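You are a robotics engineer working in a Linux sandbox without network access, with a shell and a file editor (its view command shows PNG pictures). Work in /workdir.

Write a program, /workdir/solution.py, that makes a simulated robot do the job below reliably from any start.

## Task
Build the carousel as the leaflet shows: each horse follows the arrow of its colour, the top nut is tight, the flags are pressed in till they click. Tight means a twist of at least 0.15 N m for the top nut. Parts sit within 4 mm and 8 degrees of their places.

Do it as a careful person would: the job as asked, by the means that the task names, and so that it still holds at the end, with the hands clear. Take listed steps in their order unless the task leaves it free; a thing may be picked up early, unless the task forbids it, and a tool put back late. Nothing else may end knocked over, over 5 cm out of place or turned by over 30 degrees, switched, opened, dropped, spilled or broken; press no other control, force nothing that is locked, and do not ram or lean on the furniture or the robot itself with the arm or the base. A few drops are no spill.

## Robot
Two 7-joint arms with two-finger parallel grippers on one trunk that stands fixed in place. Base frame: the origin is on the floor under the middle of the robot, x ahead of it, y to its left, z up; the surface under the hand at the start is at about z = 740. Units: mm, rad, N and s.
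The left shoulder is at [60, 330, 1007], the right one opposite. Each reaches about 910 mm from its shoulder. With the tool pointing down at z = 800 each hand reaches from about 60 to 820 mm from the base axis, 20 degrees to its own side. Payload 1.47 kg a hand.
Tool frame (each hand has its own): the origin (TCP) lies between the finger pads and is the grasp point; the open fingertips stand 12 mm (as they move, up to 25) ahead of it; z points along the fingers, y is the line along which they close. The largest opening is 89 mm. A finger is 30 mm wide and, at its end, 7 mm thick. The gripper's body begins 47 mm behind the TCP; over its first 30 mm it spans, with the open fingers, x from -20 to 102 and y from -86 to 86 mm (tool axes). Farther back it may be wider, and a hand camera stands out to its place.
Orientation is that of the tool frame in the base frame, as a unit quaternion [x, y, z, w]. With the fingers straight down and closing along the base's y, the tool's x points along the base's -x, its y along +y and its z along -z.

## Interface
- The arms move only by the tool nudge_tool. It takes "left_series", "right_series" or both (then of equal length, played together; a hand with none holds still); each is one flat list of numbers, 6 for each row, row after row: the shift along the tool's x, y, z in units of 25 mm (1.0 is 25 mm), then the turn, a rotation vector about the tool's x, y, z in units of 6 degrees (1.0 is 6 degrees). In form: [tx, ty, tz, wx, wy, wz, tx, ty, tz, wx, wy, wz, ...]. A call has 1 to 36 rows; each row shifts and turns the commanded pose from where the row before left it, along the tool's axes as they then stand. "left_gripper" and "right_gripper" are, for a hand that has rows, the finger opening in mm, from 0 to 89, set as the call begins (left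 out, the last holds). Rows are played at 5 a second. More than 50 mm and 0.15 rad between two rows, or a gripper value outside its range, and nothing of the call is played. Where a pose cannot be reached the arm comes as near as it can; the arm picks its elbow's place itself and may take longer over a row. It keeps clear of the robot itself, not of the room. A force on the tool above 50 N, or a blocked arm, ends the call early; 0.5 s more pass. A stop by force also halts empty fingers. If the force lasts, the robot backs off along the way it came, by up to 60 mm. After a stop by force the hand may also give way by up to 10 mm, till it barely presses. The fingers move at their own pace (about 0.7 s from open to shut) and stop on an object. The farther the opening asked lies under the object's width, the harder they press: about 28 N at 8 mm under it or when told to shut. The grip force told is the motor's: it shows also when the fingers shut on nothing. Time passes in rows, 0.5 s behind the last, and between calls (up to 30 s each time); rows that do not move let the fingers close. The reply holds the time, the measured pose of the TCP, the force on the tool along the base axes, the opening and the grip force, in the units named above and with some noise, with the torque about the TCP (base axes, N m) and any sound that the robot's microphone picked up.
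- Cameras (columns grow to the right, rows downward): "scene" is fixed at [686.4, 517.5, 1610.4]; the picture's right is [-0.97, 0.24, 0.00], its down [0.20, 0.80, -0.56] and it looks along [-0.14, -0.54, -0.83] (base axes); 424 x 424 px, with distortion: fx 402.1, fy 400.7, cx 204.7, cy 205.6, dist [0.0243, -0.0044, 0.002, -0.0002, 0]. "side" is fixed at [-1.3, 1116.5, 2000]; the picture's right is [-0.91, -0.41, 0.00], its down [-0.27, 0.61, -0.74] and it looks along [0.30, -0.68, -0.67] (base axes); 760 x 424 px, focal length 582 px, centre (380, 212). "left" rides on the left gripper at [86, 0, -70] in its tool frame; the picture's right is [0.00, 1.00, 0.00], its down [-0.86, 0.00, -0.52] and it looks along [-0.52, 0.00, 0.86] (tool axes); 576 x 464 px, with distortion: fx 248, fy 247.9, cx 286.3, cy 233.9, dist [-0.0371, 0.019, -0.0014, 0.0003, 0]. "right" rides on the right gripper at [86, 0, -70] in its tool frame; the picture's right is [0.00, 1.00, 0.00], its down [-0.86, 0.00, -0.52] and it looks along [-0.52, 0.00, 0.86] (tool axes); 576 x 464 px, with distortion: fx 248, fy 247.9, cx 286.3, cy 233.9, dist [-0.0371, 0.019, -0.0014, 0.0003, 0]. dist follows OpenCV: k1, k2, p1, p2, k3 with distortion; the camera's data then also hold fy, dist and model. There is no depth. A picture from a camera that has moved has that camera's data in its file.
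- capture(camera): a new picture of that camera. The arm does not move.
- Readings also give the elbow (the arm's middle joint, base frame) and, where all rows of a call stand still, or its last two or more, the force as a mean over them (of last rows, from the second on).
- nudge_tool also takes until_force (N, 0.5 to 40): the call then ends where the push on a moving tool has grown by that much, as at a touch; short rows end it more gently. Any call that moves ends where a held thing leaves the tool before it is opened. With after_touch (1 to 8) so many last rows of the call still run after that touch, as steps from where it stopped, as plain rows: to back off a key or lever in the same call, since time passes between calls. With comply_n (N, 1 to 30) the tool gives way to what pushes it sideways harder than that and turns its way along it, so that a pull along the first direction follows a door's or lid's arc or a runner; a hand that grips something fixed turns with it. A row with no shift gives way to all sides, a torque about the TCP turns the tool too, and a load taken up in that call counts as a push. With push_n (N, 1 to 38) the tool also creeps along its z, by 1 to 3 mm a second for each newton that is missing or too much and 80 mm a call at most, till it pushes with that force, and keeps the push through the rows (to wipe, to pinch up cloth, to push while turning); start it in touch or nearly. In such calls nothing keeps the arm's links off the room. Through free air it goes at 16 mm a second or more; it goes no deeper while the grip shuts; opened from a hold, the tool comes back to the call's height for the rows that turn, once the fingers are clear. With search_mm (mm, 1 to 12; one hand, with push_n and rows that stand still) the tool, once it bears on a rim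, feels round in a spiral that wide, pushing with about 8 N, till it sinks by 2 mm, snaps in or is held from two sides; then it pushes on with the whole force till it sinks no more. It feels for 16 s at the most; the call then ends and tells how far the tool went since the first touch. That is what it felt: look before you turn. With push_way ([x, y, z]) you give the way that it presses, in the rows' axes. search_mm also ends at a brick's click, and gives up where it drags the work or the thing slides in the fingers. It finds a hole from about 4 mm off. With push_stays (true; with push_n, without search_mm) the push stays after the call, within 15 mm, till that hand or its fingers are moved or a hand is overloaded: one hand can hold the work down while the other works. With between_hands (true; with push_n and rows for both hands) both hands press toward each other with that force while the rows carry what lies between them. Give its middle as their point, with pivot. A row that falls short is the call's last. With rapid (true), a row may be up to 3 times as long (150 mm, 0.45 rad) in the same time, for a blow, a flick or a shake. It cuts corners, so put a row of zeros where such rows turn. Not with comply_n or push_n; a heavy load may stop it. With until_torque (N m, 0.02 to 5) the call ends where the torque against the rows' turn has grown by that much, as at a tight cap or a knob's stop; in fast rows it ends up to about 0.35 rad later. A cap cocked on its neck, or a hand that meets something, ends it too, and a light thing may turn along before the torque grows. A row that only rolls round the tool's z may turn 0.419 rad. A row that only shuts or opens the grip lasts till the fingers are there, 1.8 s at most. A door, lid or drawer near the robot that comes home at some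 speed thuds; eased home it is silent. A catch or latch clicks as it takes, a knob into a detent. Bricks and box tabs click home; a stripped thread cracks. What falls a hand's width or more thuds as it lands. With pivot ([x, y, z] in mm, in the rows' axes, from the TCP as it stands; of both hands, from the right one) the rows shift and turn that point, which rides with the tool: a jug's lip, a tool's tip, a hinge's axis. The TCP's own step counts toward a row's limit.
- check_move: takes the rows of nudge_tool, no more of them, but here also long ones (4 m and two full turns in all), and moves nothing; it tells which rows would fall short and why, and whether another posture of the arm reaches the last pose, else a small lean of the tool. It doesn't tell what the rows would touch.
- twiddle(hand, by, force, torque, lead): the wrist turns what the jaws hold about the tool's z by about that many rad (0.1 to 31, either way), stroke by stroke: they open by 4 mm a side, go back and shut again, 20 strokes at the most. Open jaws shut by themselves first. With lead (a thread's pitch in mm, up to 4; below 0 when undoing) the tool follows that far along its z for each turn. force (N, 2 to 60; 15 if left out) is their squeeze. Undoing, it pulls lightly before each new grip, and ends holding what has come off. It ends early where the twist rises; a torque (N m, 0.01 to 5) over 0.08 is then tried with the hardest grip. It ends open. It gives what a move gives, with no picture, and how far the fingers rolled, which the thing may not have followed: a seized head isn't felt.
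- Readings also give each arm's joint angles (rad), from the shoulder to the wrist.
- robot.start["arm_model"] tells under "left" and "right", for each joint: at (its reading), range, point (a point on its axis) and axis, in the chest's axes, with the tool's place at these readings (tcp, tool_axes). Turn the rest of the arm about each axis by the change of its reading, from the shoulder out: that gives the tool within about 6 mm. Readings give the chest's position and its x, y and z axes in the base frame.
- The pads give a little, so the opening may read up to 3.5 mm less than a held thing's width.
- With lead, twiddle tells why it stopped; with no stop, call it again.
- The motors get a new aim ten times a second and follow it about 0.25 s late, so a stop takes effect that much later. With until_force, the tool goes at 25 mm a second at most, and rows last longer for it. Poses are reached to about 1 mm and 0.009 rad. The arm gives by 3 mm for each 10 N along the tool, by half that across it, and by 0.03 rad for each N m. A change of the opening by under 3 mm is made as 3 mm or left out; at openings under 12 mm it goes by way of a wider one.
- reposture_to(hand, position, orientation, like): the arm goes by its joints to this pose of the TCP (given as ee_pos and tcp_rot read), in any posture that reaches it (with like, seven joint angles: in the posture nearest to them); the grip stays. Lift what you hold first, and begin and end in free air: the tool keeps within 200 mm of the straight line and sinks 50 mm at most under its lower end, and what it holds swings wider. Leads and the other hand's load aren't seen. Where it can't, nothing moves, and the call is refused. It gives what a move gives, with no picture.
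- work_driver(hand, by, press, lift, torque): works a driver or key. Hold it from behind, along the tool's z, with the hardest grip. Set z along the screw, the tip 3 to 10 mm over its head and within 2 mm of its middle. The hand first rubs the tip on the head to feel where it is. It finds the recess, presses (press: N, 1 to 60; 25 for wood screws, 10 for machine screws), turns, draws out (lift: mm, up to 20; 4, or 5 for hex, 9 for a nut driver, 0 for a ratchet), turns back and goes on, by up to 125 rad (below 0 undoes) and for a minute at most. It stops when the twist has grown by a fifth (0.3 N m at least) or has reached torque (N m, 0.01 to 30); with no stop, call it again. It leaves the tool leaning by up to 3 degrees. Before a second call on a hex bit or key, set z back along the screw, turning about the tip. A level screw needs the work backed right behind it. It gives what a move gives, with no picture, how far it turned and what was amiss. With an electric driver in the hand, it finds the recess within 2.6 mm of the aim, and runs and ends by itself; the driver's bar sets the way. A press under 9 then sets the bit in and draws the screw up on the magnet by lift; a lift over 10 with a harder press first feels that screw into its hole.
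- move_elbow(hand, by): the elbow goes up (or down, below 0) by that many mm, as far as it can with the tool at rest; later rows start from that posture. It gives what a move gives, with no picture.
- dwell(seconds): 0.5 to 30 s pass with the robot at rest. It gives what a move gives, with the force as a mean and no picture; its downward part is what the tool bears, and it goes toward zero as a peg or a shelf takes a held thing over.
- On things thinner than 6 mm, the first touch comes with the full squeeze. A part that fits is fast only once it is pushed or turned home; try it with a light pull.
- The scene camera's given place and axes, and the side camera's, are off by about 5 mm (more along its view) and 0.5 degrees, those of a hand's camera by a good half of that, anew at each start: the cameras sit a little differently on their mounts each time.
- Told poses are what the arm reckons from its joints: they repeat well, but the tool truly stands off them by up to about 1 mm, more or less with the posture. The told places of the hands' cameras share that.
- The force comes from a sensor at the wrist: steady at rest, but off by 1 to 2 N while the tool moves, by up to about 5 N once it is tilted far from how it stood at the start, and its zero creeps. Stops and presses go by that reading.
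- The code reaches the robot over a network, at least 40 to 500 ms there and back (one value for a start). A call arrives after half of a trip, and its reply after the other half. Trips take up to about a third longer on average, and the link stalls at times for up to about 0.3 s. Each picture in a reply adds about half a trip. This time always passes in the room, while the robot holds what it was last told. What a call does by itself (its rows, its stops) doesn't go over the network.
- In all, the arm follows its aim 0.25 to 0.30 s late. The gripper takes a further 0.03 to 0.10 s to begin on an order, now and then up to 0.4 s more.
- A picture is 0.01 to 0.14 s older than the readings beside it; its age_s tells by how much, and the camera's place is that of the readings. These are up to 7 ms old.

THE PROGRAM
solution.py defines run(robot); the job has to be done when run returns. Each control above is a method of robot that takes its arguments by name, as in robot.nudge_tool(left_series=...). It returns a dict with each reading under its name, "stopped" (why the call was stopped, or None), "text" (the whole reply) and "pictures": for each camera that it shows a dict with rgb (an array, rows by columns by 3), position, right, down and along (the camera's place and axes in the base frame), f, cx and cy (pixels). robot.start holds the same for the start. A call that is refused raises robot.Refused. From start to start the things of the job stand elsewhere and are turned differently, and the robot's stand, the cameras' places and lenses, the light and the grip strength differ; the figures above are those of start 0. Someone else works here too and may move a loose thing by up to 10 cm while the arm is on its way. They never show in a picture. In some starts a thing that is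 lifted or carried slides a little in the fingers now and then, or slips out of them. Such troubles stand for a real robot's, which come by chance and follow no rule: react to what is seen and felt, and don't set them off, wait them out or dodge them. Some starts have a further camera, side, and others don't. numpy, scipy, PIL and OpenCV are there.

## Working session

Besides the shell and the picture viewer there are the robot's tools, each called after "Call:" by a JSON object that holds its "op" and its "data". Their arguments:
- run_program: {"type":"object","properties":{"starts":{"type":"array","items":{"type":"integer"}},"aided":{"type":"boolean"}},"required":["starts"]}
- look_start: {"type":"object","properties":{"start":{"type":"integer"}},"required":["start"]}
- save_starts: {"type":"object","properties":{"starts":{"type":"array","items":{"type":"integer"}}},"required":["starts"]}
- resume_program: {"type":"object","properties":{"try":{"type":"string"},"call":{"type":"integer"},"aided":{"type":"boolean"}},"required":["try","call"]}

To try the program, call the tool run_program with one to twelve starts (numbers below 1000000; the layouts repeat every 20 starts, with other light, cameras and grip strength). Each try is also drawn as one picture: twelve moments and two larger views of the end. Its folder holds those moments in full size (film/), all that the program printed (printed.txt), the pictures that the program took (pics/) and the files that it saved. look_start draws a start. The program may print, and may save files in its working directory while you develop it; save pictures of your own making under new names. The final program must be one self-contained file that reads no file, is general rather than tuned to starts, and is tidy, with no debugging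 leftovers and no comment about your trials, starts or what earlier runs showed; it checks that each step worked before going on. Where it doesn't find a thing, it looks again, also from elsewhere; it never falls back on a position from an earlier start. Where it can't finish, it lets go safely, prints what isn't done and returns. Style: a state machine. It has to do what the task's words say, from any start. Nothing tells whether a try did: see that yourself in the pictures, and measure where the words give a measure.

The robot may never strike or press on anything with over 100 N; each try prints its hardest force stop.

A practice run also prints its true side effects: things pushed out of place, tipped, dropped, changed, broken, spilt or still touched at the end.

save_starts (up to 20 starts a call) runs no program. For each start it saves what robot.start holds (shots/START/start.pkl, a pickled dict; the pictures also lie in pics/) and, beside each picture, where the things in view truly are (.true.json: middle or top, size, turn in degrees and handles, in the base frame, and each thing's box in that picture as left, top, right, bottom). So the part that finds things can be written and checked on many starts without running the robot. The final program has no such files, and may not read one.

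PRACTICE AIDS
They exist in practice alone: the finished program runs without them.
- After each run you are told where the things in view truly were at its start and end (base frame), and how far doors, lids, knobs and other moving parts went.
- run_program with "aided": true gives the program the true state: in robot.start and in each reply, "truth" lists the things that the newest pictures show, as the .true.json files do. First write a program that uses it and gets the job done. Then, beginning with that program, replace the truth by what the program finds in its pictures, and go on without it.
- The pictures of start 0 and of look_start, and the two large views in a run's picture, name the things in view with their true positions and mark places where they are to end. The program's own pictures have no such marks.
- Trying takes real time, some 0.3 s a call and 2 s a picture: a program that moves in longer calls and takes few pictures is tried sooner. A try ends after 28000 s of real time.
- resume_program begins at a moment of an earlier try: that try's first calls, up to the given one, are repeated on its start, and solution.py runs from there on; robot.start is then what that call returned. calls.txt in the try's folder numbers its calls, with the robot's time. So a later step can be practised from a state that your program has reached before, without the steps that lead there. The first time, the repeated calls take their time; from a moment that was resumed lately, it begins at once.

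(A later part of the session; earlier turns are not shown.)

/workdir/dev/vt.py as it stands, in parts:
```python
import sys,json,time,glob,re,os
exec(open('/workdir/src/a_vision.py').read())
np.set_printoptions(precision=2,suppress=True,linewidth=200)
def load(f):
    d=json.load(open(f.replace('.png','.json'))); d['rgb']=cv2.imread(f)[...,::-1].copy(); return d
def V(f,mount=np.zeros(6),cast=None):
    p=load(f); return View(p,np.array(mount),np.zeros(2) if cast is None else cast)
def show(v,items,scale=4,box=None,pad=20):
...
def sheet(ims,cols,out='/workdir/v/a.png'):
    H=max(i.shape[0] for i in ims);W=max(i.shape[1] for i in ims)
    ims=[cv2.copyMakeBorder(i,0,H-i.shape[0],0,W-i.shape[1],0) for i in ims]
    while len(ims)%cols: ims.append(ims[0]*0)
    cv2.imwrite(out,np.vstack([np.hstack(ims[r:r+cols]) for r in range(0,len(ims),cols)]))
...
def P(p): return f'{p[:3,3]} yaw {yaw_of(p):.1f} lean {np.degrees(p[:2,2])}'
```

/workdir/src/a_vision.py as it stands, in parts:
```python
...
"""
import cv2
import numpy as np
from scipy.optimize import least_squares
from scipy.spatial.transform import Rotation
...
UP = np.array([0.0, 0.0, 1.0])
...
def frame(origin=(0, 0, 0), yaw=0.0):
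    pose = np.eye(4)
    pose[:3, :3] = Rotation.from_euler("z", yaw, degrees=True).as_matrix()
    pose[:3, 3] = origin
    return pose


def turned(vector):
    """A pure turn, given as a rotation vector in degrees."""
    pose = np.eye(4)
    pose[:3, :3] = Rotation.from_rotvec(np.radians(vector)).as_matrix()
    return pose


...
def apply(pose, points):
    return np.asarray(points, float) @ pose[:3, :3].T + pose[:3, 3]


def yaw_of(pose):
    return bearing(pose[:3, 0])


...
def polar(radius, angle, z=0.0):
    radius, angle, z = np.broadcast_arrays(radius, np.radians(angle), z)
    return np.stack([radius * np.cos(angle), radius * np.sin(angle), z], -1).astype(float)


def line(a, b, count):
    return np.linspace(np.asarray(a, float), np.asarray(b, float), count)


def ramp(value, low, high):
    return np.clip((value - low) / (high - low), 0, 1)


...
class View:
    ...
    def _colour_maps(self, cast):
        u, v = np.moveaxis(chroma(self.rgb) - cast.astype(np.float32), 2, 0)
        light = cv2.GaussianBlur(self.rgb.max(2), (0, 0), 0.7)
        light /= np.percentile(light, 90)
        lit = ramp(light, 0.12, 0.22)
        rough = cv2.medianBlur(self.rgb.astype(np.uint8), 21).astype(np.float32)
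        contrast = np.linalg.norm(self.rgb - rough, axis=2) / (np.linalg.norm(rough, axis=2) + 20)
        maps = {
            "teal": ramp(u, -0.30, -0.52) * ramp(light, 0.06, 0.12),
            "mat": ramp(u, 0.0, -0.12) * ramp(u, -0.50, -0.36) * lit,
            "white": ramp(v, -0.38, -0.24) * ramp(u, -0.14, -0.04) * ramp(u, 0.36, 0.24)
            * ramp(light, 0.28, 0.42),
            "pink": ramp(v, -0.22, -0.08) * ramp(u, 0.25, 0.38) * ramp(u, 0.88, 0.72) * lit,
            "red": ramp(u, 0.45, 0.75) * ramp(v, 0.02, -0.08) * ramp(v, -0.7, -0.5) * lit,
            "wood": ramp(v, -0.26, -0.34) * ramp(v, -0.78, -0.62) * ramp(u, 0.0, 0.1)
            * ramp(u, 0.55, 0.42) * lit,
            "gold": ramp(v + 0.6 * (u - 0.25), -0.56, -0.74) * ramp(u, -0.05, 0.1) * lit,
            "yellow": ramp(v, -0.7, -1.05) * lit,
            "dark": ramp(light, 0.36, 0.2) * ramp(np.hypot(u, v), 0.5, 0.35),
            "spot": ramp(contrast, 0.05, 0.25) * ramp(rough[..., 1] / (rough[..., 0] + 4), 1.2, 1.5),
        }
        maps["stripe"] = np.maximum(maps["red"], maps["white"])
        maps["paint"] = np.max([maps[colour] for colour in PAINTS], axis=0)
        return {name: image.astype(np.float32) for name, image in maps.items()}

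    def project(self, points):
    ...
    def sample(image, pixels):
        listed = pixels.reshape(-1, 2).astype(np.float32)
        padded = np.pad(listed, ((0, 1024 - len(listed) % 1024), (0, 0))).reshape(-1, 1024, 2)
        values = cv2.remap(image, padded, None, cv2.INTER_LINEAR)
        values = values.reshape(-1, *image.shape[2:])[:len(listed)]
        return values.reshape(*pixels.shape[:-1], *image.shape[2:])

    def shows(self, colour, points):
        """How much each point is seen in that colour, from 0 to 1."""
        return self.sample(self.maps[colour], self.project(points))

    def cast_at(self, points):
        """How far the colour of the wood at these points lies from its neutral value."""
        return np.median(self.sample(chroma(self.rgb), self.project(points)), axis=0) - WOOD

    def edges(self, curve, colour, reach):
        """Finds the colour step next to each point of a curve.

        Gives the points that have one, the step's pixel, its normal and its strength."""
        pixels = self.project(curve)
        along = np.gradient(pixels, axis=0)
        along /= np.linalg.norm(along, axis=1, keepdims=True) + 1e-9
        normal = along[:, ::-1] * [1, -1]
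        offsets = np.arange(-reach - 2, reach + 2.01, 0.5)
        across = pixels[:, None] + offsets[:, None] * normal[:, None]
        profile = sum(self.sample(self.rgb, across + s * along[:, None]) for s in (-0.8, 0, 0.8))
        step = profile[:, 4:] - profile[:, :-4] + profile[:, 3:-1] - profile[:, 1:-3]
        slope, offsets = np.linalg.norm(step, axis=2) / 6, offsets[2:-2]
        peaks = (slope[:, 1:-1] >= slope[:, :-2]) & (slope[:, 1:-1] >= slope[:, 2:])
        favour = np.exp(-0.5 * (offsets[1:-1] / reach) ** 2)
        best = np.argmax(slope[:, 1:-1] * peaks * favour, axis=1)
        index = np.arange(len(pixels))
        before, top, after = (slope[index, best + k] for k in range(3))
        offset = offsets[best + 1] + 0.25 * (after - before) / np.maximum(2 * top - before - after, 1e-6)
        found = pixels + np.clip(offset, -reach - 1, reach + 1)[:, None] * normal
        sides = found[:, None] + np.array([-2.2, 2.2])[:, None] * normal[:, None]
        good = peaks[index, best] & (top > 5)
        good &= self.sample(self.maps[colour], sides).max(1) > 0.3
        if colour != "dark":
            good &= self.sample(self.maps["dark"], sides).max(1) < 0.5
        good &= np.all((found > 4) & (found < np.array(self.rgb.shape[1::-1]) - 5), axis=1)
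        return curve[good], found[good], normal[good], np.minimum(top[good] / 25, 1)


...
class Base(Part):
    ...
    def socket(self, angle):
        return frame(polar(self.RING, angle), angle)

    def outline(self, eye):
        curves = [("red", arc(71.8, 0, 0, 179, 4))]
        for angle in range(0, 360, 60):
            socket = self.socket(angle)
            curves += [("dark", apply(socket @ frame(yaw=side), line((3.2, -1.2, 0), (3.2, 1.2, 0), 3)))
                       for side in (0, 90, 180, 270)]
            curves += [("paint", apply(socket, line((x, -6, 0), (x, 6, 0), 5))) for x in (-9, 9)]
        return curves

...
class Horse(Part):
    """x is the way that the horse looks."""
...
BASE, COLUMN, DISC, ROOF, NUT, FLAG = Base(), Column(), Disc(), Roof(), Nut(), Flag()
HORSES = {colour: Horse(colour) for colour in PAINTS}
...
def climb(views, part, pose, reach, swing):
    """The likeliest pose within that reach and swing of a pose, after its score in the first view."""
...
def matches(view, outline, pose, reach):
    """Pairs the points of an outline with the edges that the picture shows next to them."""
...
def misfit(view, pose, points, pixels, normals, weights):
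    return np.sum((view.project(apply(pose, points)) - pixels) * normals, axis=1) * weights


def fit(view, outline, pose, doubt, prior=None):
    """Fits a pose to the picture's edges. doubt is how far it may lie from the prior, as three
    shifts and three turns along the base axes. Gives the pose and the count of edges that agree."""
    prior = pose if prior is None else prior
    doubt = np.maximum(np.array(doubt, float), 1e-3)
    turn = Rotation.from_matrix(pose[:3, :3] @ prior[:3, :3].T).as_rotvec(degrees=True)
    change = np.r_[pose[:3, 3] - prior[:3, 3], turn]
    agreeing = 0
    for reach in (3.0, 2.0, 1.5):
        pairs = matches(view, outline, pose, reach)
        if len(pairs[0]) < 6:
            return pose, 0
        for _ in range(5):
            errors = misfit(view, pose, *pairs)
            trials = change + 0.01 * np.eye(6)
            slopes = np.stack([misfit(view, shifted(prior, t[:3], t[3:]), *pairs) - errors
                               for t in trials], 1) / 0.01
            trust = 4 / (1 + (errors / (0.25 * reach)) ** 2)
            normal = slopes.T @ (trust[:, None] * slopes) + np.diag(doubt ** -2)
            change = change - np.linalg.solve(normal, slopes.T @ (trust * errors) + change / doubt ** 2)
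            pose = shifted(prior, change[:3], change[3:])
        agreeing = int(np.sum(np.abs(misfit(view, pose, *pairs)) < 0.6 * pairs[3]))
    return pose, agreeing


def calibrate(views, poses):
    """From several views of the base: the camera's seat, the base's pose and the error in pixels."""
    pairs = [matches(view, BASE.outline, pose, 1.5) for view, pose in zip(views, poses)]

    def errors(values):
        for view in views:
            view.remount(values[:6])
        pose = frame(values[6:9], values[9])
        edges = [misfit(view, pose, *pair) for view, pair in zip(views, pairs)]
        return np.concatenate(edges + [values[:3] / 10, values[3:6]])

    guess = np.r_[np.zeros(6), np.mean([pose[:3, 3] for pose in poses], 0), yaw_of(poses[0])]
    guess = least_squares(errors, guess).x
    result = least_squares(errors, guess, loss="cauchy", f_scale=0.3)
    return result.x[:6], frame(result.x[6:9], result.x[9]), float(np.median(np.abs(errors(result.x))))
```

View /workdir/v/a.png

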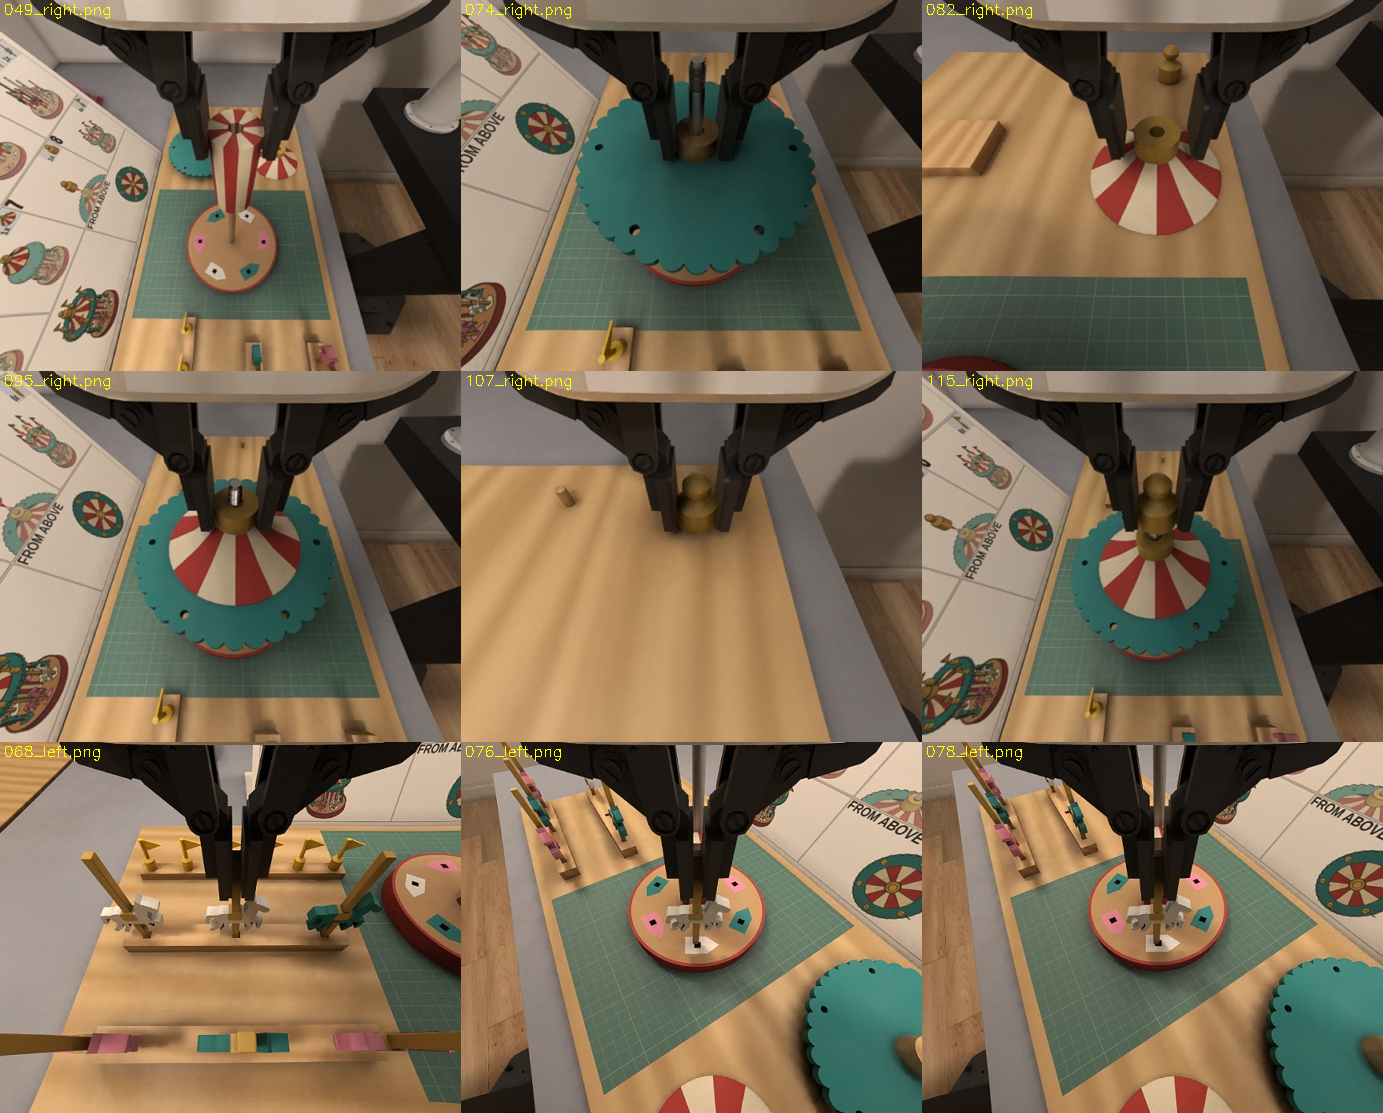

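```bash
cd /workdir && cat >> dev/vt.py <<'E'
CAM=np.eye(4); CAM[:3,:3]=np.array([[0,1,0],[-0.8564,0,-0.5163],[-0.5163,0,0.8564]]).T; CAM[:3,3]=[86,0,-70]
def tool(v): return v.told@np.linalg.inv(CAM)
E
cat > dev/t5.py <<'E'
exec(open('dev/vt.py').read())
M={}
for side,ns in (('right',(3,6,8,11)),('left',(20,22,25,27,29,15,17))):
    vs=[];ps=[]
    for n in ns:
        f=f'runs/005_start12/pics/{n:03d}_{side}.png'
        v=V(f); s,p=climb([v],BASE,frame((600,22,768),3),10,10); c=v.cast_at(apply(p,polar(66,np.arange(0,360,10)))); v=V(f,cast=c); p,k=fit(v,BASE.outline,p,(5,5,5,0,0,3))
        if s>.45: vs.append(v);ps.append(p)
    m,p,e=calibrate(vs,ps); print(m,P(p),e,c); M[side]=(m,c,p)
import pickle; pickle.dump(M,open('dev/cal12.pkl','wb'))
ims=[]
for n,part,hold,yaw in ((49,COLUMN,98,0),(65,DISC,34.7,0),(71,DISC,34.7,0),(74,DISC,34.7,0),(84,ROOF,55,0),(92,ROOF,55,0),(107,NUT,28.4,0),(115,NUT,28.4,0)):
    v=V(f'runs/007_start12/pics/{n:03d}_right.png',*M['right'][:2]); T=tool(v); p=frame(T[:3,3]-hold*UP,yaw)
    s,q=climb([v],part,p,4,15)
    for d in ((2,2,.5,.5,.5,10),(2,2,2,2,2,10)):
        r,k=fit(v,part.outline,q,d,p); print(n,part.name,round(s,2),P(q-p+np.eye(4))[:22],'|',k,(r-p)[:3,3],round(yaw_of(r),1),np.degrees(r[:2,2]))
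    ims.append(show(v,[(part.outline,r)],box=400))
for n in (68,76,78,93):
    v=V(f'runs/006_start12/pics/{n:03d}_left.png',*M['left'][:2]); T=tool(v); p=frame(T[:3,3]-106.5*UP,yaw_of(T)+90); part=HORSES['white' if n<90 else 'teal']
    s,q=climb([v],part,p,4,15)
    for d in ((2,2,.3,1,1,1),(2,2,2,2,2,1)):
        r,k=fit(v,part.outline,p,d,p); print(n,part.name,round(s,2),P(q-p+np.eye(4))[:22],'|',k,(r-p)[:3,3],round(yaw_of(r),1),np.degrees(r[:2,2]))
    items=[(part.outline,r)]
    if n in(76,78):
        b,k=fit(v,BASE.outline,M['left'][2],(3,3,0,0,0,3)); print('   base',k,P(b),'tip-socket',(r-b@BASE.socket(240))[:3,3]); items.append((BASE.outline,b))
    ims.append(show(v,items,box=400))
sheet(ims,4)
E
python3 dev/t5.py
```

```text
[ 1.45 -1.55 -2.27 -0.21  0.15 -0.41] [597.55  18.66 767.69] yaw 0.1 lean [0. 0.] 0.1532312626605696 [0.03 0.01]
[ 3.96  0.44  6.69  0.2  -0.26  0.37] [597.02  20.3  768.42] yaw -0.2 lean [ 0. -0.] 0.13401793583605118 [ 0.04 -0.01]
49 column 0.87 [-0.6  1.6  0. ] yaw 5 | 112 [ 0.08  0.26 -0.91] 6.9 [-0.29  0.17]
49 column 0.87 [-0.6  1.6  0. ] yaw 5 | 111 [ 0.06  0.13 -1.3 ] 6.6 [-0.33 -0.13]
65 canopy disc 0.79 [-0.27  1.33  0.  ] ya | 91 [-0.54  0.72 -0.61] 0.3 [-0.09  0.15]
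65 canopy disc 0.79 [-0.27  1.33  0.  ] ya | 91 [-0.54  0.7  -0.63] 0.3 [-0.09  0.16]
71 canopy disc 0.8 [0.   1.33 0.  ] yaw 0 | 85 [-0.51  0.72 -0.58] 0.2 [-0.17  0.21]
71 canopy disc 0.8 [0.   1.33 0.  ] yaw 0 | 85 [-0.51  0.7  -0.59] 0.2 [-0.17  0.24]
74 canopy disc 0.79 [0.   1.33 0.  ] yaw 0 | 79 [-0.5   0.72 -0.59] 0.3 [-0.15  0.27]
74 canopy disc 0.79 [0.   1.33 0.  ] yaw 0 | 80 [-0.5   0.7  -0.61] 0.3 [-0.16  0.32]
84 roof 0.81 [-0.73  1.6   0.  ] ya | 124 [-0.65  0.7   0.46] 0.4 [0.18 0.59]
84 roof 0.81 [-0.73  1.6   0.  ] ya | 125 [-0.65  0.68  0.55] 0.4 [0.22 0.79]
92 roof 0.85 [-0.6   1.33  0.  ] ya | 125 [-0.59  0.73  0.34] 0.3 [0.05 0.36]
92 roof 0.85 [-0.6   1.33  0.  ] ya | 127 [-0.6   0.72  0.49] 0.3 [0.11 0.58]
107 top nut 0.79 [-1.33  1.33  0.  ] ya | 38 [-0.48  1.07  0.21] 1.6 [ 0.32 -0.08]
107 top nut 0.79 [-1.33  1.33  0.  ] ya | 41 [-0.69  1.21  0.39] -1.4 [1.61 0.27]
115 top nut 0.77 [-1.6  1.   0. ] yaw 0 | 45 [-0.41  1.09  0.34] 0.4 [-0.01 -0.11]
115 top nut 0.77 [-1.6  1.   0. ] yaw 0 | 46 [-0.4   1.28  0.64] 1.3 [-0.08  0.33]
68 white horse 0.59 [1.93 0.27 0.  ] yaw 0 | 12 [ 0.05 -0.63  0.  ] -90.1 [0.18 0.34]
68 white horse 0.59 [1.93 0.27 0.  ] yaw 0 | 12 [-0.2  -0.65  0.01] -90.0 [0.41 0.33]
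76 white horse 0.62 [0.54 2.14 0.  ] yaw - | 21 [1.21 2.8  0.01] -30.8 [0.   0.14]
76 white horse 0.62 [0.54 2.14 0.  ] yaw - | 20 [1.12 2.59 0.48] -30.8 [0.09 0.52]
   base 134 [597.17  20.96 768.42] yaw -0.0 lean [-0.  0.] tip-socket [-0.61  2.79  5.08]
78 white horse 0.64 [0.27 2.14 0.  ] yaw - | 18 [0.01 1.45 0.  ] -30.6 [ 0.15 -0.04]
78 white horse 0.64 [0.27 2.14 0.  ] yaw - | 18 [ 0.01  1.41 -0.01] -30.6 [0.18 0.16]
   base 135 [597.1   20.96 768.42] yaw -0.1 lean [-0.  0.] tip-socket [-1.62  1.48  0.22]
93 teal horse 0.63 [1.93 0.33 0.  ] yaw 0 | 8 [-0.56  1.27  0.  ] -90.0 [-0.11 -0.82]
93 teal horse 0.63 [1.93 0.33 0.  ] yaw 0 | 8 [-0.39  1.34  0.02] -90.0 [-0.16 -0.91]
```

View /workdir/v/a.png

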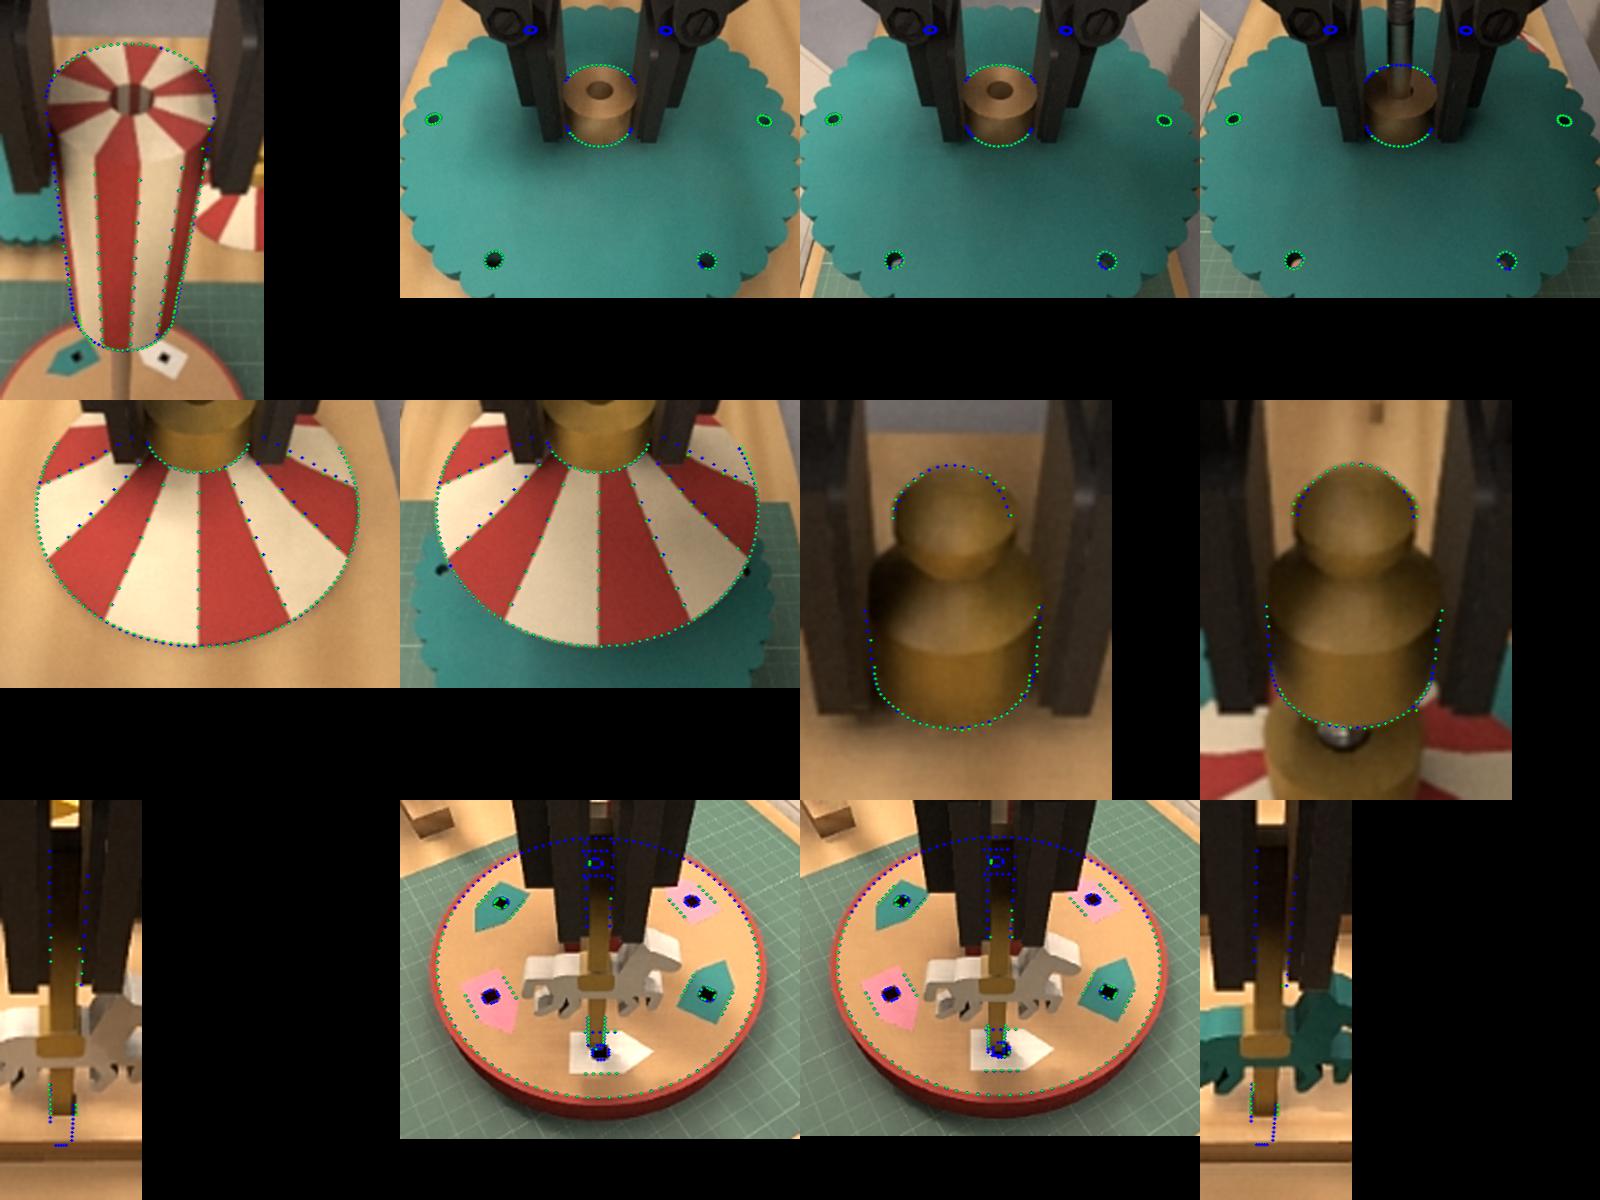

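```bash
cd /workdir && for r in 008 009 010 011 012; do echo == $r; cut -c1-330 runs/${r}_start12/printed.txt | tail -14; done; ls runs/012_start12
```

```text
== 008
r 168.2 [597.   18.1 938.7] err [0. 0. 0.] [0. 0. 0.] F [0.2, 0.2, 0.1] M [-0.01, 0.03, 0.02] op 38.1 0.0 el [229.0, -194.9, 1212.0]
['fingers rolled: 12.497', 'strokes: 5'] ['stopped', 'text', 'time_s', 'fingers rolled', 'strokes', 'pictures'] [0.724, 0.639, -0.222, 1.239, 0.127, 1.279, 2.016] [0.73, -0.684, 0.004, 0.003]
r 218.0 [596.4  18.2 935.8] err [0. 0. 0.] [0. 0. 0.] F [0.0, 0.2, 0.1] M [-0.02, 0.0, 0.01] op 38.1 0.0 el [234.0, -199.1, 1209.0]
['fingers rolled: 12.497', 'strokes: 5'] ['stopped', 'text', 'time_s', 'fingers rolled', 'strokes', 'pictures'] [0.686, 0.648, -0.162, 1.227, 0.094, 1.292, 1.969] [0.752, -0.659, 0.002, 0.009]
r 267.3 [596.2  17.6 933.4] err [0. 0. 0.] [0. 0. 0.] F [-0.1, 0.5, -0.1] M [-0.06, -0.03, 0.0] op 38.1 0.1 el [236.0, -198.9, 1208.0]
['fingers rolled: 12.497', 'strokes: 5'] ['stopped', 'text', 'time_s', 'fingers rolled', 'strokes', 'pictures'] [0.674, 0.654, -0.145, 1.22, 0.079, 1.299, 1.922] [0.77, -0.638, 0.002, 0.013]
r 326.5 [595.5  19.5 932.6] err [0. 0. 0.] [0. 0. 0.] F [-0.1, 0.4, -0.3] M [-0.04, -0.02, 0.01] op 37.6 0.1 el [239.0, -201.0, 1207.1]
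['fingers rolled: 12.497', 'strokes: 7'] ['stopped', 'text', 'time_s', 'fingers rolled', 'strokes', 'pictures'] [0.649, 0.658, -0.103, 1.211, 0.051, 1.302, 1.702] [0.839, -0.543, 0.001, 0.015]
r 375.6 [595.6  20.3 932.4] err [0. 0. 0.] [0. 0. 0.] F [-0.5, 0.0, -0.3] M [0.01, -0.08, 0.0] op 37.2 0.0 el [242.1, -199.9, 1203.0]
['fingers rolled: 12.497', 'strokes: 5'] ['stopped', 'text', 'time_s', 'fingers rolled', 'strokes', 'pictures'] [0.641, 0.674, -0.089, 1.182, 0.04, 1.328, 1.639] [0.858, -0.513, -0.002, 0.021]
== 009
r 226.8 [596.8  22.6 929.3] err [ 0.   0.  -0.1] [-0.16  0.04 -0.  ] F [0.0, 0.1, 0.0] M [0.0, -0.01, 0.01] op 33.2 0.0 el [225.1, -188.9, 1211.1]
r 230.2 [597.4  19.1 921.2] err [0. 0. 0.] [0. 0. 0.] F [-0.3, 0.0, 0.2] M [0.0, -0.05, 0.01] op 33.2 0.0 el [278.1, -262.9, 1199.0]
   yaw 9.6 -2.51 []
r 231.2 [597.5  18.9 929.8] err [-0.2  0.2 -0.3] [ 0.19  0.48 -0.02] F [-0.1, 0.3, -0.2] M [-0.05, -0.03, 0.01] op 33.2 0.1 el [278.0, -262.0, 1198.2]
r 232.6 [597.5  18.9 929.8] err [-0.2  0.2 -0.3] [ 0.19  0.48 -0.02] F [-0.2, 0.4, -0.2] M [-0.06, -0.03, 0.0] op 0.0 21.1 el [278.0, -262.0, 1198.2]
r 240.4 [600.8  19.8 887.6] err [0. 0. 0.] [0. 0. 0.] F [3.9, 1.6, 11.5] M [-0.18, 0.0, 0.12] op 0.0 22.0 el [229.2, -181.1, 1201.1]
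   yaw 59.9 2.553 []
r 242.2 [600.8  19.8 887.6] err [-0.6  0.8  0.1] [ 0.    0.   -0.16] F [-0.9, 1.7, 1.0] M [-0.04, -0.02, 0.01] op 32.8 0.1 el [229.2, -181.1, 1201.1]
r 245.7 [597.6  19.4 878.3] err [0. 0. 0.] [0. 0. 0.] F [-0.2, 1.2, -0.2] M [-0.04, -0.01, 0.01] op 32.8 0.0 el [288.2, -266.0, 1187.0]
   yaw 10.6 -2.503 []
r 246.5 [597.5  18.9 888.1] err [-0.5 -0.3 -0.2] [-0.24  0.09 -0.24] F [-0.2, 0.1, -0.1] M [0.0, -0.03, 0.0] op 32.8 0.0 el [285.0, -265.1, 1190.1]
r 247.9 [597.5  18.9 888.1] err [-0.5 -0.2 -0.2] [-0.24  0.09 -0.24] F [-0.2, 0.2, -0.1] M [-0.01, -0.02, 0.0] op 0.0 22.7 el [285.0, -265.1, 1190.1]
r 249.3 [597.   18.7 887.9] err [0. 0. 0.] [0. 0. 0.] F [-0.2, 0.2, 0.0] M [-0.01, -0.03, 0.01] op 40.0 0.0 el [285.0, -265.1, 1190.1]
r 250.3 [597.   18.7 937.9] err [-1.2 -0.5 -0.1] [ 0.13 -0.22  0.11] F [-0.1, 0.1, -0.4] M [0.01, -0.01, 0.01] op 40.0 0.1 el [275.9, -263.9, 1200.9]
== 010
[np.float64(0.8), np.float64(-29.4)]
218.2 {'push_n': 10} [597.3  19.6 930.1] F [-3.8, -3.9, 11.0] M [-0.07, -0.06, 0.02] yaw 0.1 24.5 [np.float64(-3.2), np.float64(29.0)] []
219.9 {'push_n': 10} [597.3  20.1 929.9] F [-1.9, -1.5, 8.9] M [-0.02, -0.07, 0.04] yaw -9.9 24.5 [np.float64(-7.6), np.float64(27.5)] []
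221.7 {'push_n': 10} [597.5  20.6 930. ] F [-1.0, -1.4, 9.9] M [-0.09, -0.02, 0.04] yaw -20.0 24.5 [np.float64(-7.2), np.float64(26.8)] []
223.4 {'push_n': 10} [597.8  21.  930. ] F [-1.1, 0.1, 10.0] M [-0.07, 0.0, 0.03] yaw -29.8 24.5 [np.float64(-14.5), np.float64(26.1)] []
225.1 {'push_n': 20} [598.   21.6 929.4] F [-4.0, -2.9, 19.5] M [-0.02, 0.02, 0.04] yaw -40.1 24.5 [np.float64(-29.0), np.float64(24.3)] []
226.8 {'push_n': 20} [598.5  22.  929.3] F [-1.8, -1.2, 20.3] M [-0.18, 0.03, 0.07] yaw -50.1 24.5 [np.float64(21.7), np.float64(21.1)] []
228.6 {'push_n': 20} [599.   22.4 929.3] F [-1.5, -0.9, 19.7] M [-0.2, 0.06, 0.07] yaw -59.9 24.5 [np.float64(11.8), np.float64(19.6)] []
230.3 {'push_n': 20} [599.5  22.6 929.3] F [1.0, 0.5, 19.3] M [-0.19, 0.09, 0.07] yaw -69.8 24.5 [np.float64(5.6), np.float64(18.7)] []
232.2 {'push_n': 30} [600.1  22.5 929.3] F [-2.1, -2.0, 29.5] M [-0.28, 0.34, 0.07] yaw -79.9 24.5 [np.float64(-1.3), np.float64(17.9)] []
234.1 {'push_n': 30} [600.6  22.7 929. ] F [-1.9, -2.0, 29.2] M [-0.18, 0.12, 0.0] yaw -90.2 24.5 [np.float64(-5.4), np.float64(19.3)] []
235.8 {'push_n': 30} [601.   22.7 928.7] F [0.0, -1.1, 28.9] M [-0.06, 0.05, 0.13] yaw -100.1 24.5 [np.float64(-9.9), np.float64(12.6)] []
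237.5 {'push_n': 30} [601.6  22.7 928.7] F [-0.4, -1.3, 30.0] M [0.02, 0.08, 0.15] yaw -109.9 24.0 [np.float64(-9.1), np.float64(11.3)] []
== 011
221.5 {'push_n': 20} [598.7  19.6 929.7] F [-5.8, -5.7, 19.5] M 0.05 yaw -94.9 24.0 {'disc': ([599.0, 23.0, 867.0], 43.0), ' nut': ([599.0, 22.0, 923.0], 66.0)} []
223.3 {'push_n': 20} [598.7  20.2 929.5] F [-6.5, -5.6, 20.1] M 0.08 yaw -110.1 24.0 {'disc': ([599.0, 23.0, 867.0], 42.0), ' nut': ([599.0, 23.0, 923.0], 51.0)} []
225.0 {'push_n': 20} [598.5  21.  929.3] F [-6.4, -4.7, 19.6] M 0.05 yaw -124.7 24.0 {'disc': ([599.0, 24.0, 867.0], 41.0), ' nut': ([599.0, 23.0, 923.0], 36.0)} []
226.8 {'push_n': 20} [598.4  21.4 929.1] F [-6.3, -4.3, 19.8] M 0.09 yaw -139.9 24.0 {'disc': ([599.0, 24.0, 867.0], 40.0), ' nut': ([599.0, 23.0, 923.0], 21.0)} []
228.5 {'push_n': 20} [598.4  21.5 929. ] F [-5.8, -2.4, 19.0] M 0.08 yaw -154.9 24.0 {'disc': ([600.0, 24.0, 867.0], 39.0), ' nut': ([600.0, 23.0, 923.0], 6.0)} []
230.2 {'push_n': 20} [598.5  21.9 928.9] F [-5.7, -2.6, 20.1] M 0.08 yaw -170.0 24.0 {'disc': ([600.0, 24.0, 867.0], 37.0), ' nut': ([600.0, 24.0, 923.0], -9.0)} []
232.1 {'push_n': 20} [598.9  22.5 929.1] F [-3.7, -0.7, 19.8] M 0.08 yaw 175.5 24.0 {'disc': ([600.0, 24.0, 867.0], 37.0), ' nut': ([600.0, 24.0, 923.0], -24.0)} []
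233.8 {'push_n': 20} [599.1  22.7 929.1] F [-3.0, 1.2, 19.4] M 0.11 yaw 160.2 24.0 {'disc': ([600.0, 24.0, 867.0], 35.0), ' nut': ([600.0, 24.0, 923.0], -39.0)} []
235.6 {'push_n': 20} [599.4  22.9 929. ] F [-3.7, 0.3, 20.5] M 0.08 yaw 145.4 24.0 {'disc': ([600.0, 24.0, 867.0], 34.0), ' nut': ([600.0, 24.0, 923.0], -54.0)} []
237.3 {'push_n': 20} [599.4  23.2 929. ] F [-0.7, 2.2, 18.6] M 0.12 yaw 130.5 24.5 {'disc': ([600.0, 24.0, 867.0], 23.0), ' nut': ([600.0, 24.0, 923.0], -69.0)} []
239.0 {'push_n': 20} [599.7  23.2 929.1] F [-0.4, 2.2, 20.1] M 0.13 yaw 115.3 24.5 {'disc': ([600.0, 24.0, 867.0], 20.0), ' nut': ([600.0, 24.0, 923.0], -85.0)} []
240.7 {'push_n': 20} [600.1  23.2 928.9] F [-0.1, 1.7, 20.3] M 0.11 yaw 100.4 24.5 {'disc': ([600.0, 24.0, 867.0], 18.0), ' nut': ([600.0, 24.0, 923.0], -100.0)} []
242.5 {'push_n': 20} [600.3  23.2 928.9] F [-1.1, 1.6, 20.2] M 0.09 yaw 85.5 24.5 {'disc': ([600.0, 24.0, 867.0], 17.0), ' nut': ([600.0, 24.0, 923.0], -115.0)} []
244.2 {'push_n': 20} [600.5  23.1 928.8] F [-0.7, 0.3, 20.5] M 0.1 yaw 70.3 24.5 {'disc': ([601.0, 24.0, 867.0], 7.0), ' nut': ([600.0, 24.0, 923.0], -130.0)} []
== 012
213.2 {} [597.6  18.6 938.2] F [0.8, 0.7, 0.0] M 0.0 yaw -30.4 24.8 L [565.1, 113.2, 838.8] [1.6, -2.2, 14.6] {'disc': ([597.0, 21.0, 867.0], -146.0, 0), 'roof': ([597.0, 21.0, 885.0], -146.0, 0), ' nut': ([597.0, 20.0, 924.0], 96.0, 0)} ['stops so far: 2, the hardest at 63 N']
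214.7 {} [597.6  19.  937.9] F [-1.4, 0.3, 0.2] M -0.01 yaw -50.1 24.8 L [565.1, 113.2, 838.8] [1.7, -2.1, 14.7] {'disc': ([597.0, 22.0, 867.0], -147.0, 0), 'roof': ([597.0, 22.0, 885.0], -147.0, 0), ' nut': ([597.0, 21.0, 924.0], 76.0, 0)} ['stops so far: 2, the hardest at 63 N']
217.0 {} [597.9  18.8 937.9] F [-0.8, -0.1, -0.1] M 0.0 yaw -70.0 24.8 L [565.2, 113.2, 838.8] [1.5, -2.2, 14.8] {'disc': ([598.0, 21.0, 868.0], -147.0, 0), 'roof': ([598.0, 21.0, 885.0], -147.0, 0), ' nut': ([598.0, 21.0, 924.0], 56.0, 0)} ['stops so far: 2, the hardest at 63 N']
218.5 {} [598.2  18.9 938.1] F [0.1, 0.5, -0.9] M 0.02 yaw -90.0 24.8 L [565.2, 113.2, 838.8] [1.6, -2.1, 14.9] {'disc': ([598.0, 22.0, 868.0], -161.0, 0), 'roof': ([598.0, 22.0, 885.0], -161.0, 0), ' nut': ([598.0, 21.0, 924.0], 36.0, 0)} ['stops so far: 2, the hardest at 63 N']
220.0 {} [597.5  19.4 937.9] F [-0.1, 0.2, -0.5] M 0.0 yaw -110.1 24.8 L [565.2, 113.2, 838.8] [1.7, -2.1, 14.8] {'disc': ([598.0, 22.0, 868.0], -171.0, 0), 'roof': ([598.0, 22.0, 885.0], -171.0, 0), ' nut': ([598.0, 21.0, 924.0], 16.0, 0)} ['stops so far: 2, the hardest at 63 N']
221.5 {} [598.6  19.  938. ] F [-0.1, 0.0, -1.2] M 0.02 yaw -130.5 24.8 L [565.2, 113.2, 838.8] [1.7, -2.1, 14.7] {'disc': ([599.0, 21.0, 868.0], 177.0, 0), 'roof': ([599.0, 21.0, 885.0], 177.0, 0), ' nut': ([599.0, 21.0, 924.0], -4.0, 0)} ['stops so far: 2, the hardest at 63 N']
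223.0 {} [597.7  19.  938.2] F [-0.1, 0.3, -1.6] M 0.01 yaw -150.5 24.8 L [565.2, 113.2, 838.8] [1.5, -2.1, 14.9] {'disc': ([599.0, 21.0, 868.0], 171.0, 0), 'roof': ([599.0, 21.0, 885.0], 171.0, 0), ' nut': ([598.0, 21.0, 924.0], -24.0, 0)} ['stops so far: 2, the hardest at 63 N']
224.5 {} [598.4  19.6 939.2] F [-0.2, 0.2, -1.4] M 0.0 yaw -170.4 24.8 L [565.2, 113.2, 838.8] [1.4, -2.1, 14.9] {'disc': ([600.0, 21.0, 869.0], 154.0, 0), 'roof': ([600.0, 21.0, 886.0], 154.0, 0), ' nut': ([599.0, 21.0, 925.0], -44.0, 0)} ['stops so far: 2, the hardest at 63 N']
226.0 {} [598.3  19.1 938. ] F [-0.1, 0.2, -1.5] M 0.01 yaw 169.8 24.8 L [565.2, 113.2, 838.8] [1.6, -2.0, 14.5] {'disc': ([600.0, 20.0, 868.0], 136.0, 0), 'roof': ([600.0, 20.0, 885.0], 136.0, 0), ' nut': ([599.0, 20.0, 924.0], -64.0, 0)} ['stops so far: 2, the hardest at 63 N']
227.5 {} [598.   18.5 937.9] F [-0.1, 0.1, -1.4] M 0.01 yaw 149.7 24.8 L [565.2, 113.2, 838.8] [1.6, -2.1, 14.8] {'disc': ([599.0, 19.0, 868.0], 118.0, 0), 'roof': ([599.0, 19.0, 885.0], 118.0, 0), ' nut': ([598.0, 19.0, 924.0], -84.0, 0)} ['stops so far: 2, the hardest at 63 N']
229.0 {} [597.9  19.2 937.6] F [-0.1, 0.3, -1.6] M 0.0 yaw 129.7 24.8 L [565.2, 113.2, 838.8] [1.6, -2.3, 15.0] {'disc': ([599.0, 19.0, 868.0], 100.0, 0), 'roof': ([599.0, 20.0, 885.0], 100.0, 0), ' nut': ([598.0, 20.0, 924.0], -104.0, 0)} ['stops so far: 2, the hardest at 63 N']
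230.6 {} [598.8  18.8 937.6] F [-0.1, 0.3, -1.4] M 0.0 yaw 109.8 24.8 L [565.2, 113.2, 838.8] [1.4, -2.2, 14.8] {'disc': ([599.0, 19.0, 868.0], 81.0, 0), 'roof': ([599.0, 19.0, 885.0], 82.0, 0), ' nut': ([599.0, 19.0, 924.0], -124.0, 0)} ['stops so far: 2, the hardest at 63 N']
232.1 {} [598.1  18.9 937.9] F [0.0, 0.2, -1.4] M 0.01 yaw 89.6 24.8 L [565.2, 113.2, 838.8] [1.4, -2.2, 14.6] {'disc': ([598.0, 19.0, 868.0], 64.0, 0), 'roof': ([598.0, 19.0, 885.0], 65.0, 0), ' nut': ([598.0, 19.0, 924.0], -144.0, 0)} ['stops so far: 2, the hardest at 63 N']
233.6 {} [598.1  18.9 938.6] F [-0.1, 0.1, -1.4] M 0.01 yaw 69.8 24.8 L [565.2, 113.2, 838.8] [1.7, -2.1, 14.7] {'disc': ([597.0, 18.0, 868.0], 46.0, 0), 'roof': ([598.0, 19.0, 886.0], 47.0, 0), ' nut': ([598.0, 19.0, 925.0], -164.0, 0)} ['stops so far: 2, the hardest at 63 N']
calls.txt
film
film.png
pics
printed.txt
solution.py
```

```bash
cd /workdir && python3 - <<'E'
import re
a=open('src/a_vision.py').read()
a=a.replace('''import cv2
import numpy as np
''','''from enum import Enum

import cv2
import numpy as np
''')
a=a.replace('''            "spot": ramp(''','''            "hole": ramp(light, 0.5, 0.3),
            "spot": ramp(''')
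a=a.replace('''if colour != "dark":''','''if colour != "hole":''')
a=a.replace('''curves += [("dark", apply(socket''','''curves += [("hole", apply(socket''')
a=a.replace('''    def shows(self, colour, points):''','''    def faces(self, points):
        """Which points lie in the part of the picture that the fingers leave free."""
        pixels = self.project(points)
        return np.all((pixels > 12) & (pixels < self.middle * [2, 1] + [-12, 28]), axis=-1)

    def shows(self, colour, points):''')
old=a[a.index('def fit(view'):a.index('def calibrate')]
new='''def fit(view, outline, pose, doubt, prior=None, pivot=None):
    """Fits a pose to the picture's edges. doubt is how far it may lie from the prior: three shifts
    of the pivot and three turns about it. Gives the pose and the count of edges that agree."""
    prior = pose if prior is None else prior
    pivot = frame(prior[:3, 3] if pivot is None else pivot)
    local = np.linalg.inv(pivot) @ prior
    doubt = np.maximum(np.array(doubt, float), 1e-3)
    start = np.linalg.inv(pivot) @ pose @ np.linalg.inv(local)
    change = np.r_[start[:3, 3], Rotation.from_matrix(start[:3, :3]).as_rotvec(degrees=True)]

    def changed(values):
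        return pivot @ frame(values[:3]) @ turned(values[3:]) @ local

    agreeing = 0
    for reach in (3.0, 2.0, 1.5):
        pairs = matches(view, outline, pose, reach)
        if len(pairs[0]) < 6:
            return pose, 0
        for _ in range(5):
            errors = misfit(view, pose, *pairs)
            slopes = np.stack([misfit(view, changed(trial), *pairs) - errors
                               for trial in change + 0.01 * np.eye(6)], 1) / 0.01
            trust = 4 / (1 + (errors / (0.25 * reach)) ** 2)
            normal = slopes.T @ (trust[:, None] * slopes) + np.diag(doubt ** -2)
            change = change - np.linalg.solve(normal, slopes.T @ (trust * errors) + change / doubt ** 2)
            pose = changed(change)
        agreeing = int(np.sum(np.abs(misfit(view, pose, *pairs)) < 0.6 * pairs[3]))
    return pose, agreeing


'''
a=a.replace(old,new)
open('src/a_vision.py','w').write(a)
E
cat > dev/t6.py <<'E'
exec(open('dev/vt.py').read())
import pickle; M=pickle.load(open('dev/cal12.pkl','rb'))
ims=[]
for n,tipz in ((68,None),(76,None),(93,None)):
    v=V(f'runs/006_start12/pics/{n:03d}_left.png',*M['left'][:2]); T=tool(v); p=frame(T[:3,3]-106.5*UP,yaw_of(T)+90)
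    s=10
    xs=np.arange(-28,28,1/s); zs=np.arange(85,-5,-1/s); X,Z=np.meshgrid(xs,zs)
    im=v.sample(v.rgb,v.project(apply(p,np.stack([X,X*0-4.3,Z],-1)))); im=np.clip(im*1.3,0,255).astype(np.uint8)[...,::-1].copy()
    cv2.polylines(im,[np.array([((x+28)*s,(85-z)*s) for x,z in Horse.BODY],np.int32)],True,(0,0,255))
    cv2.rectangle(im,(int(22.5*s),int(32.5*s)),(int(33.5*s),int(41*s)),(255,0,0)); cv2.line(im,(250,850),(310,850),(255,0,0))
    ims.append(im)
sheet(ims,3)
E
python3 dev/t6.py
```

```text
(no output)
```

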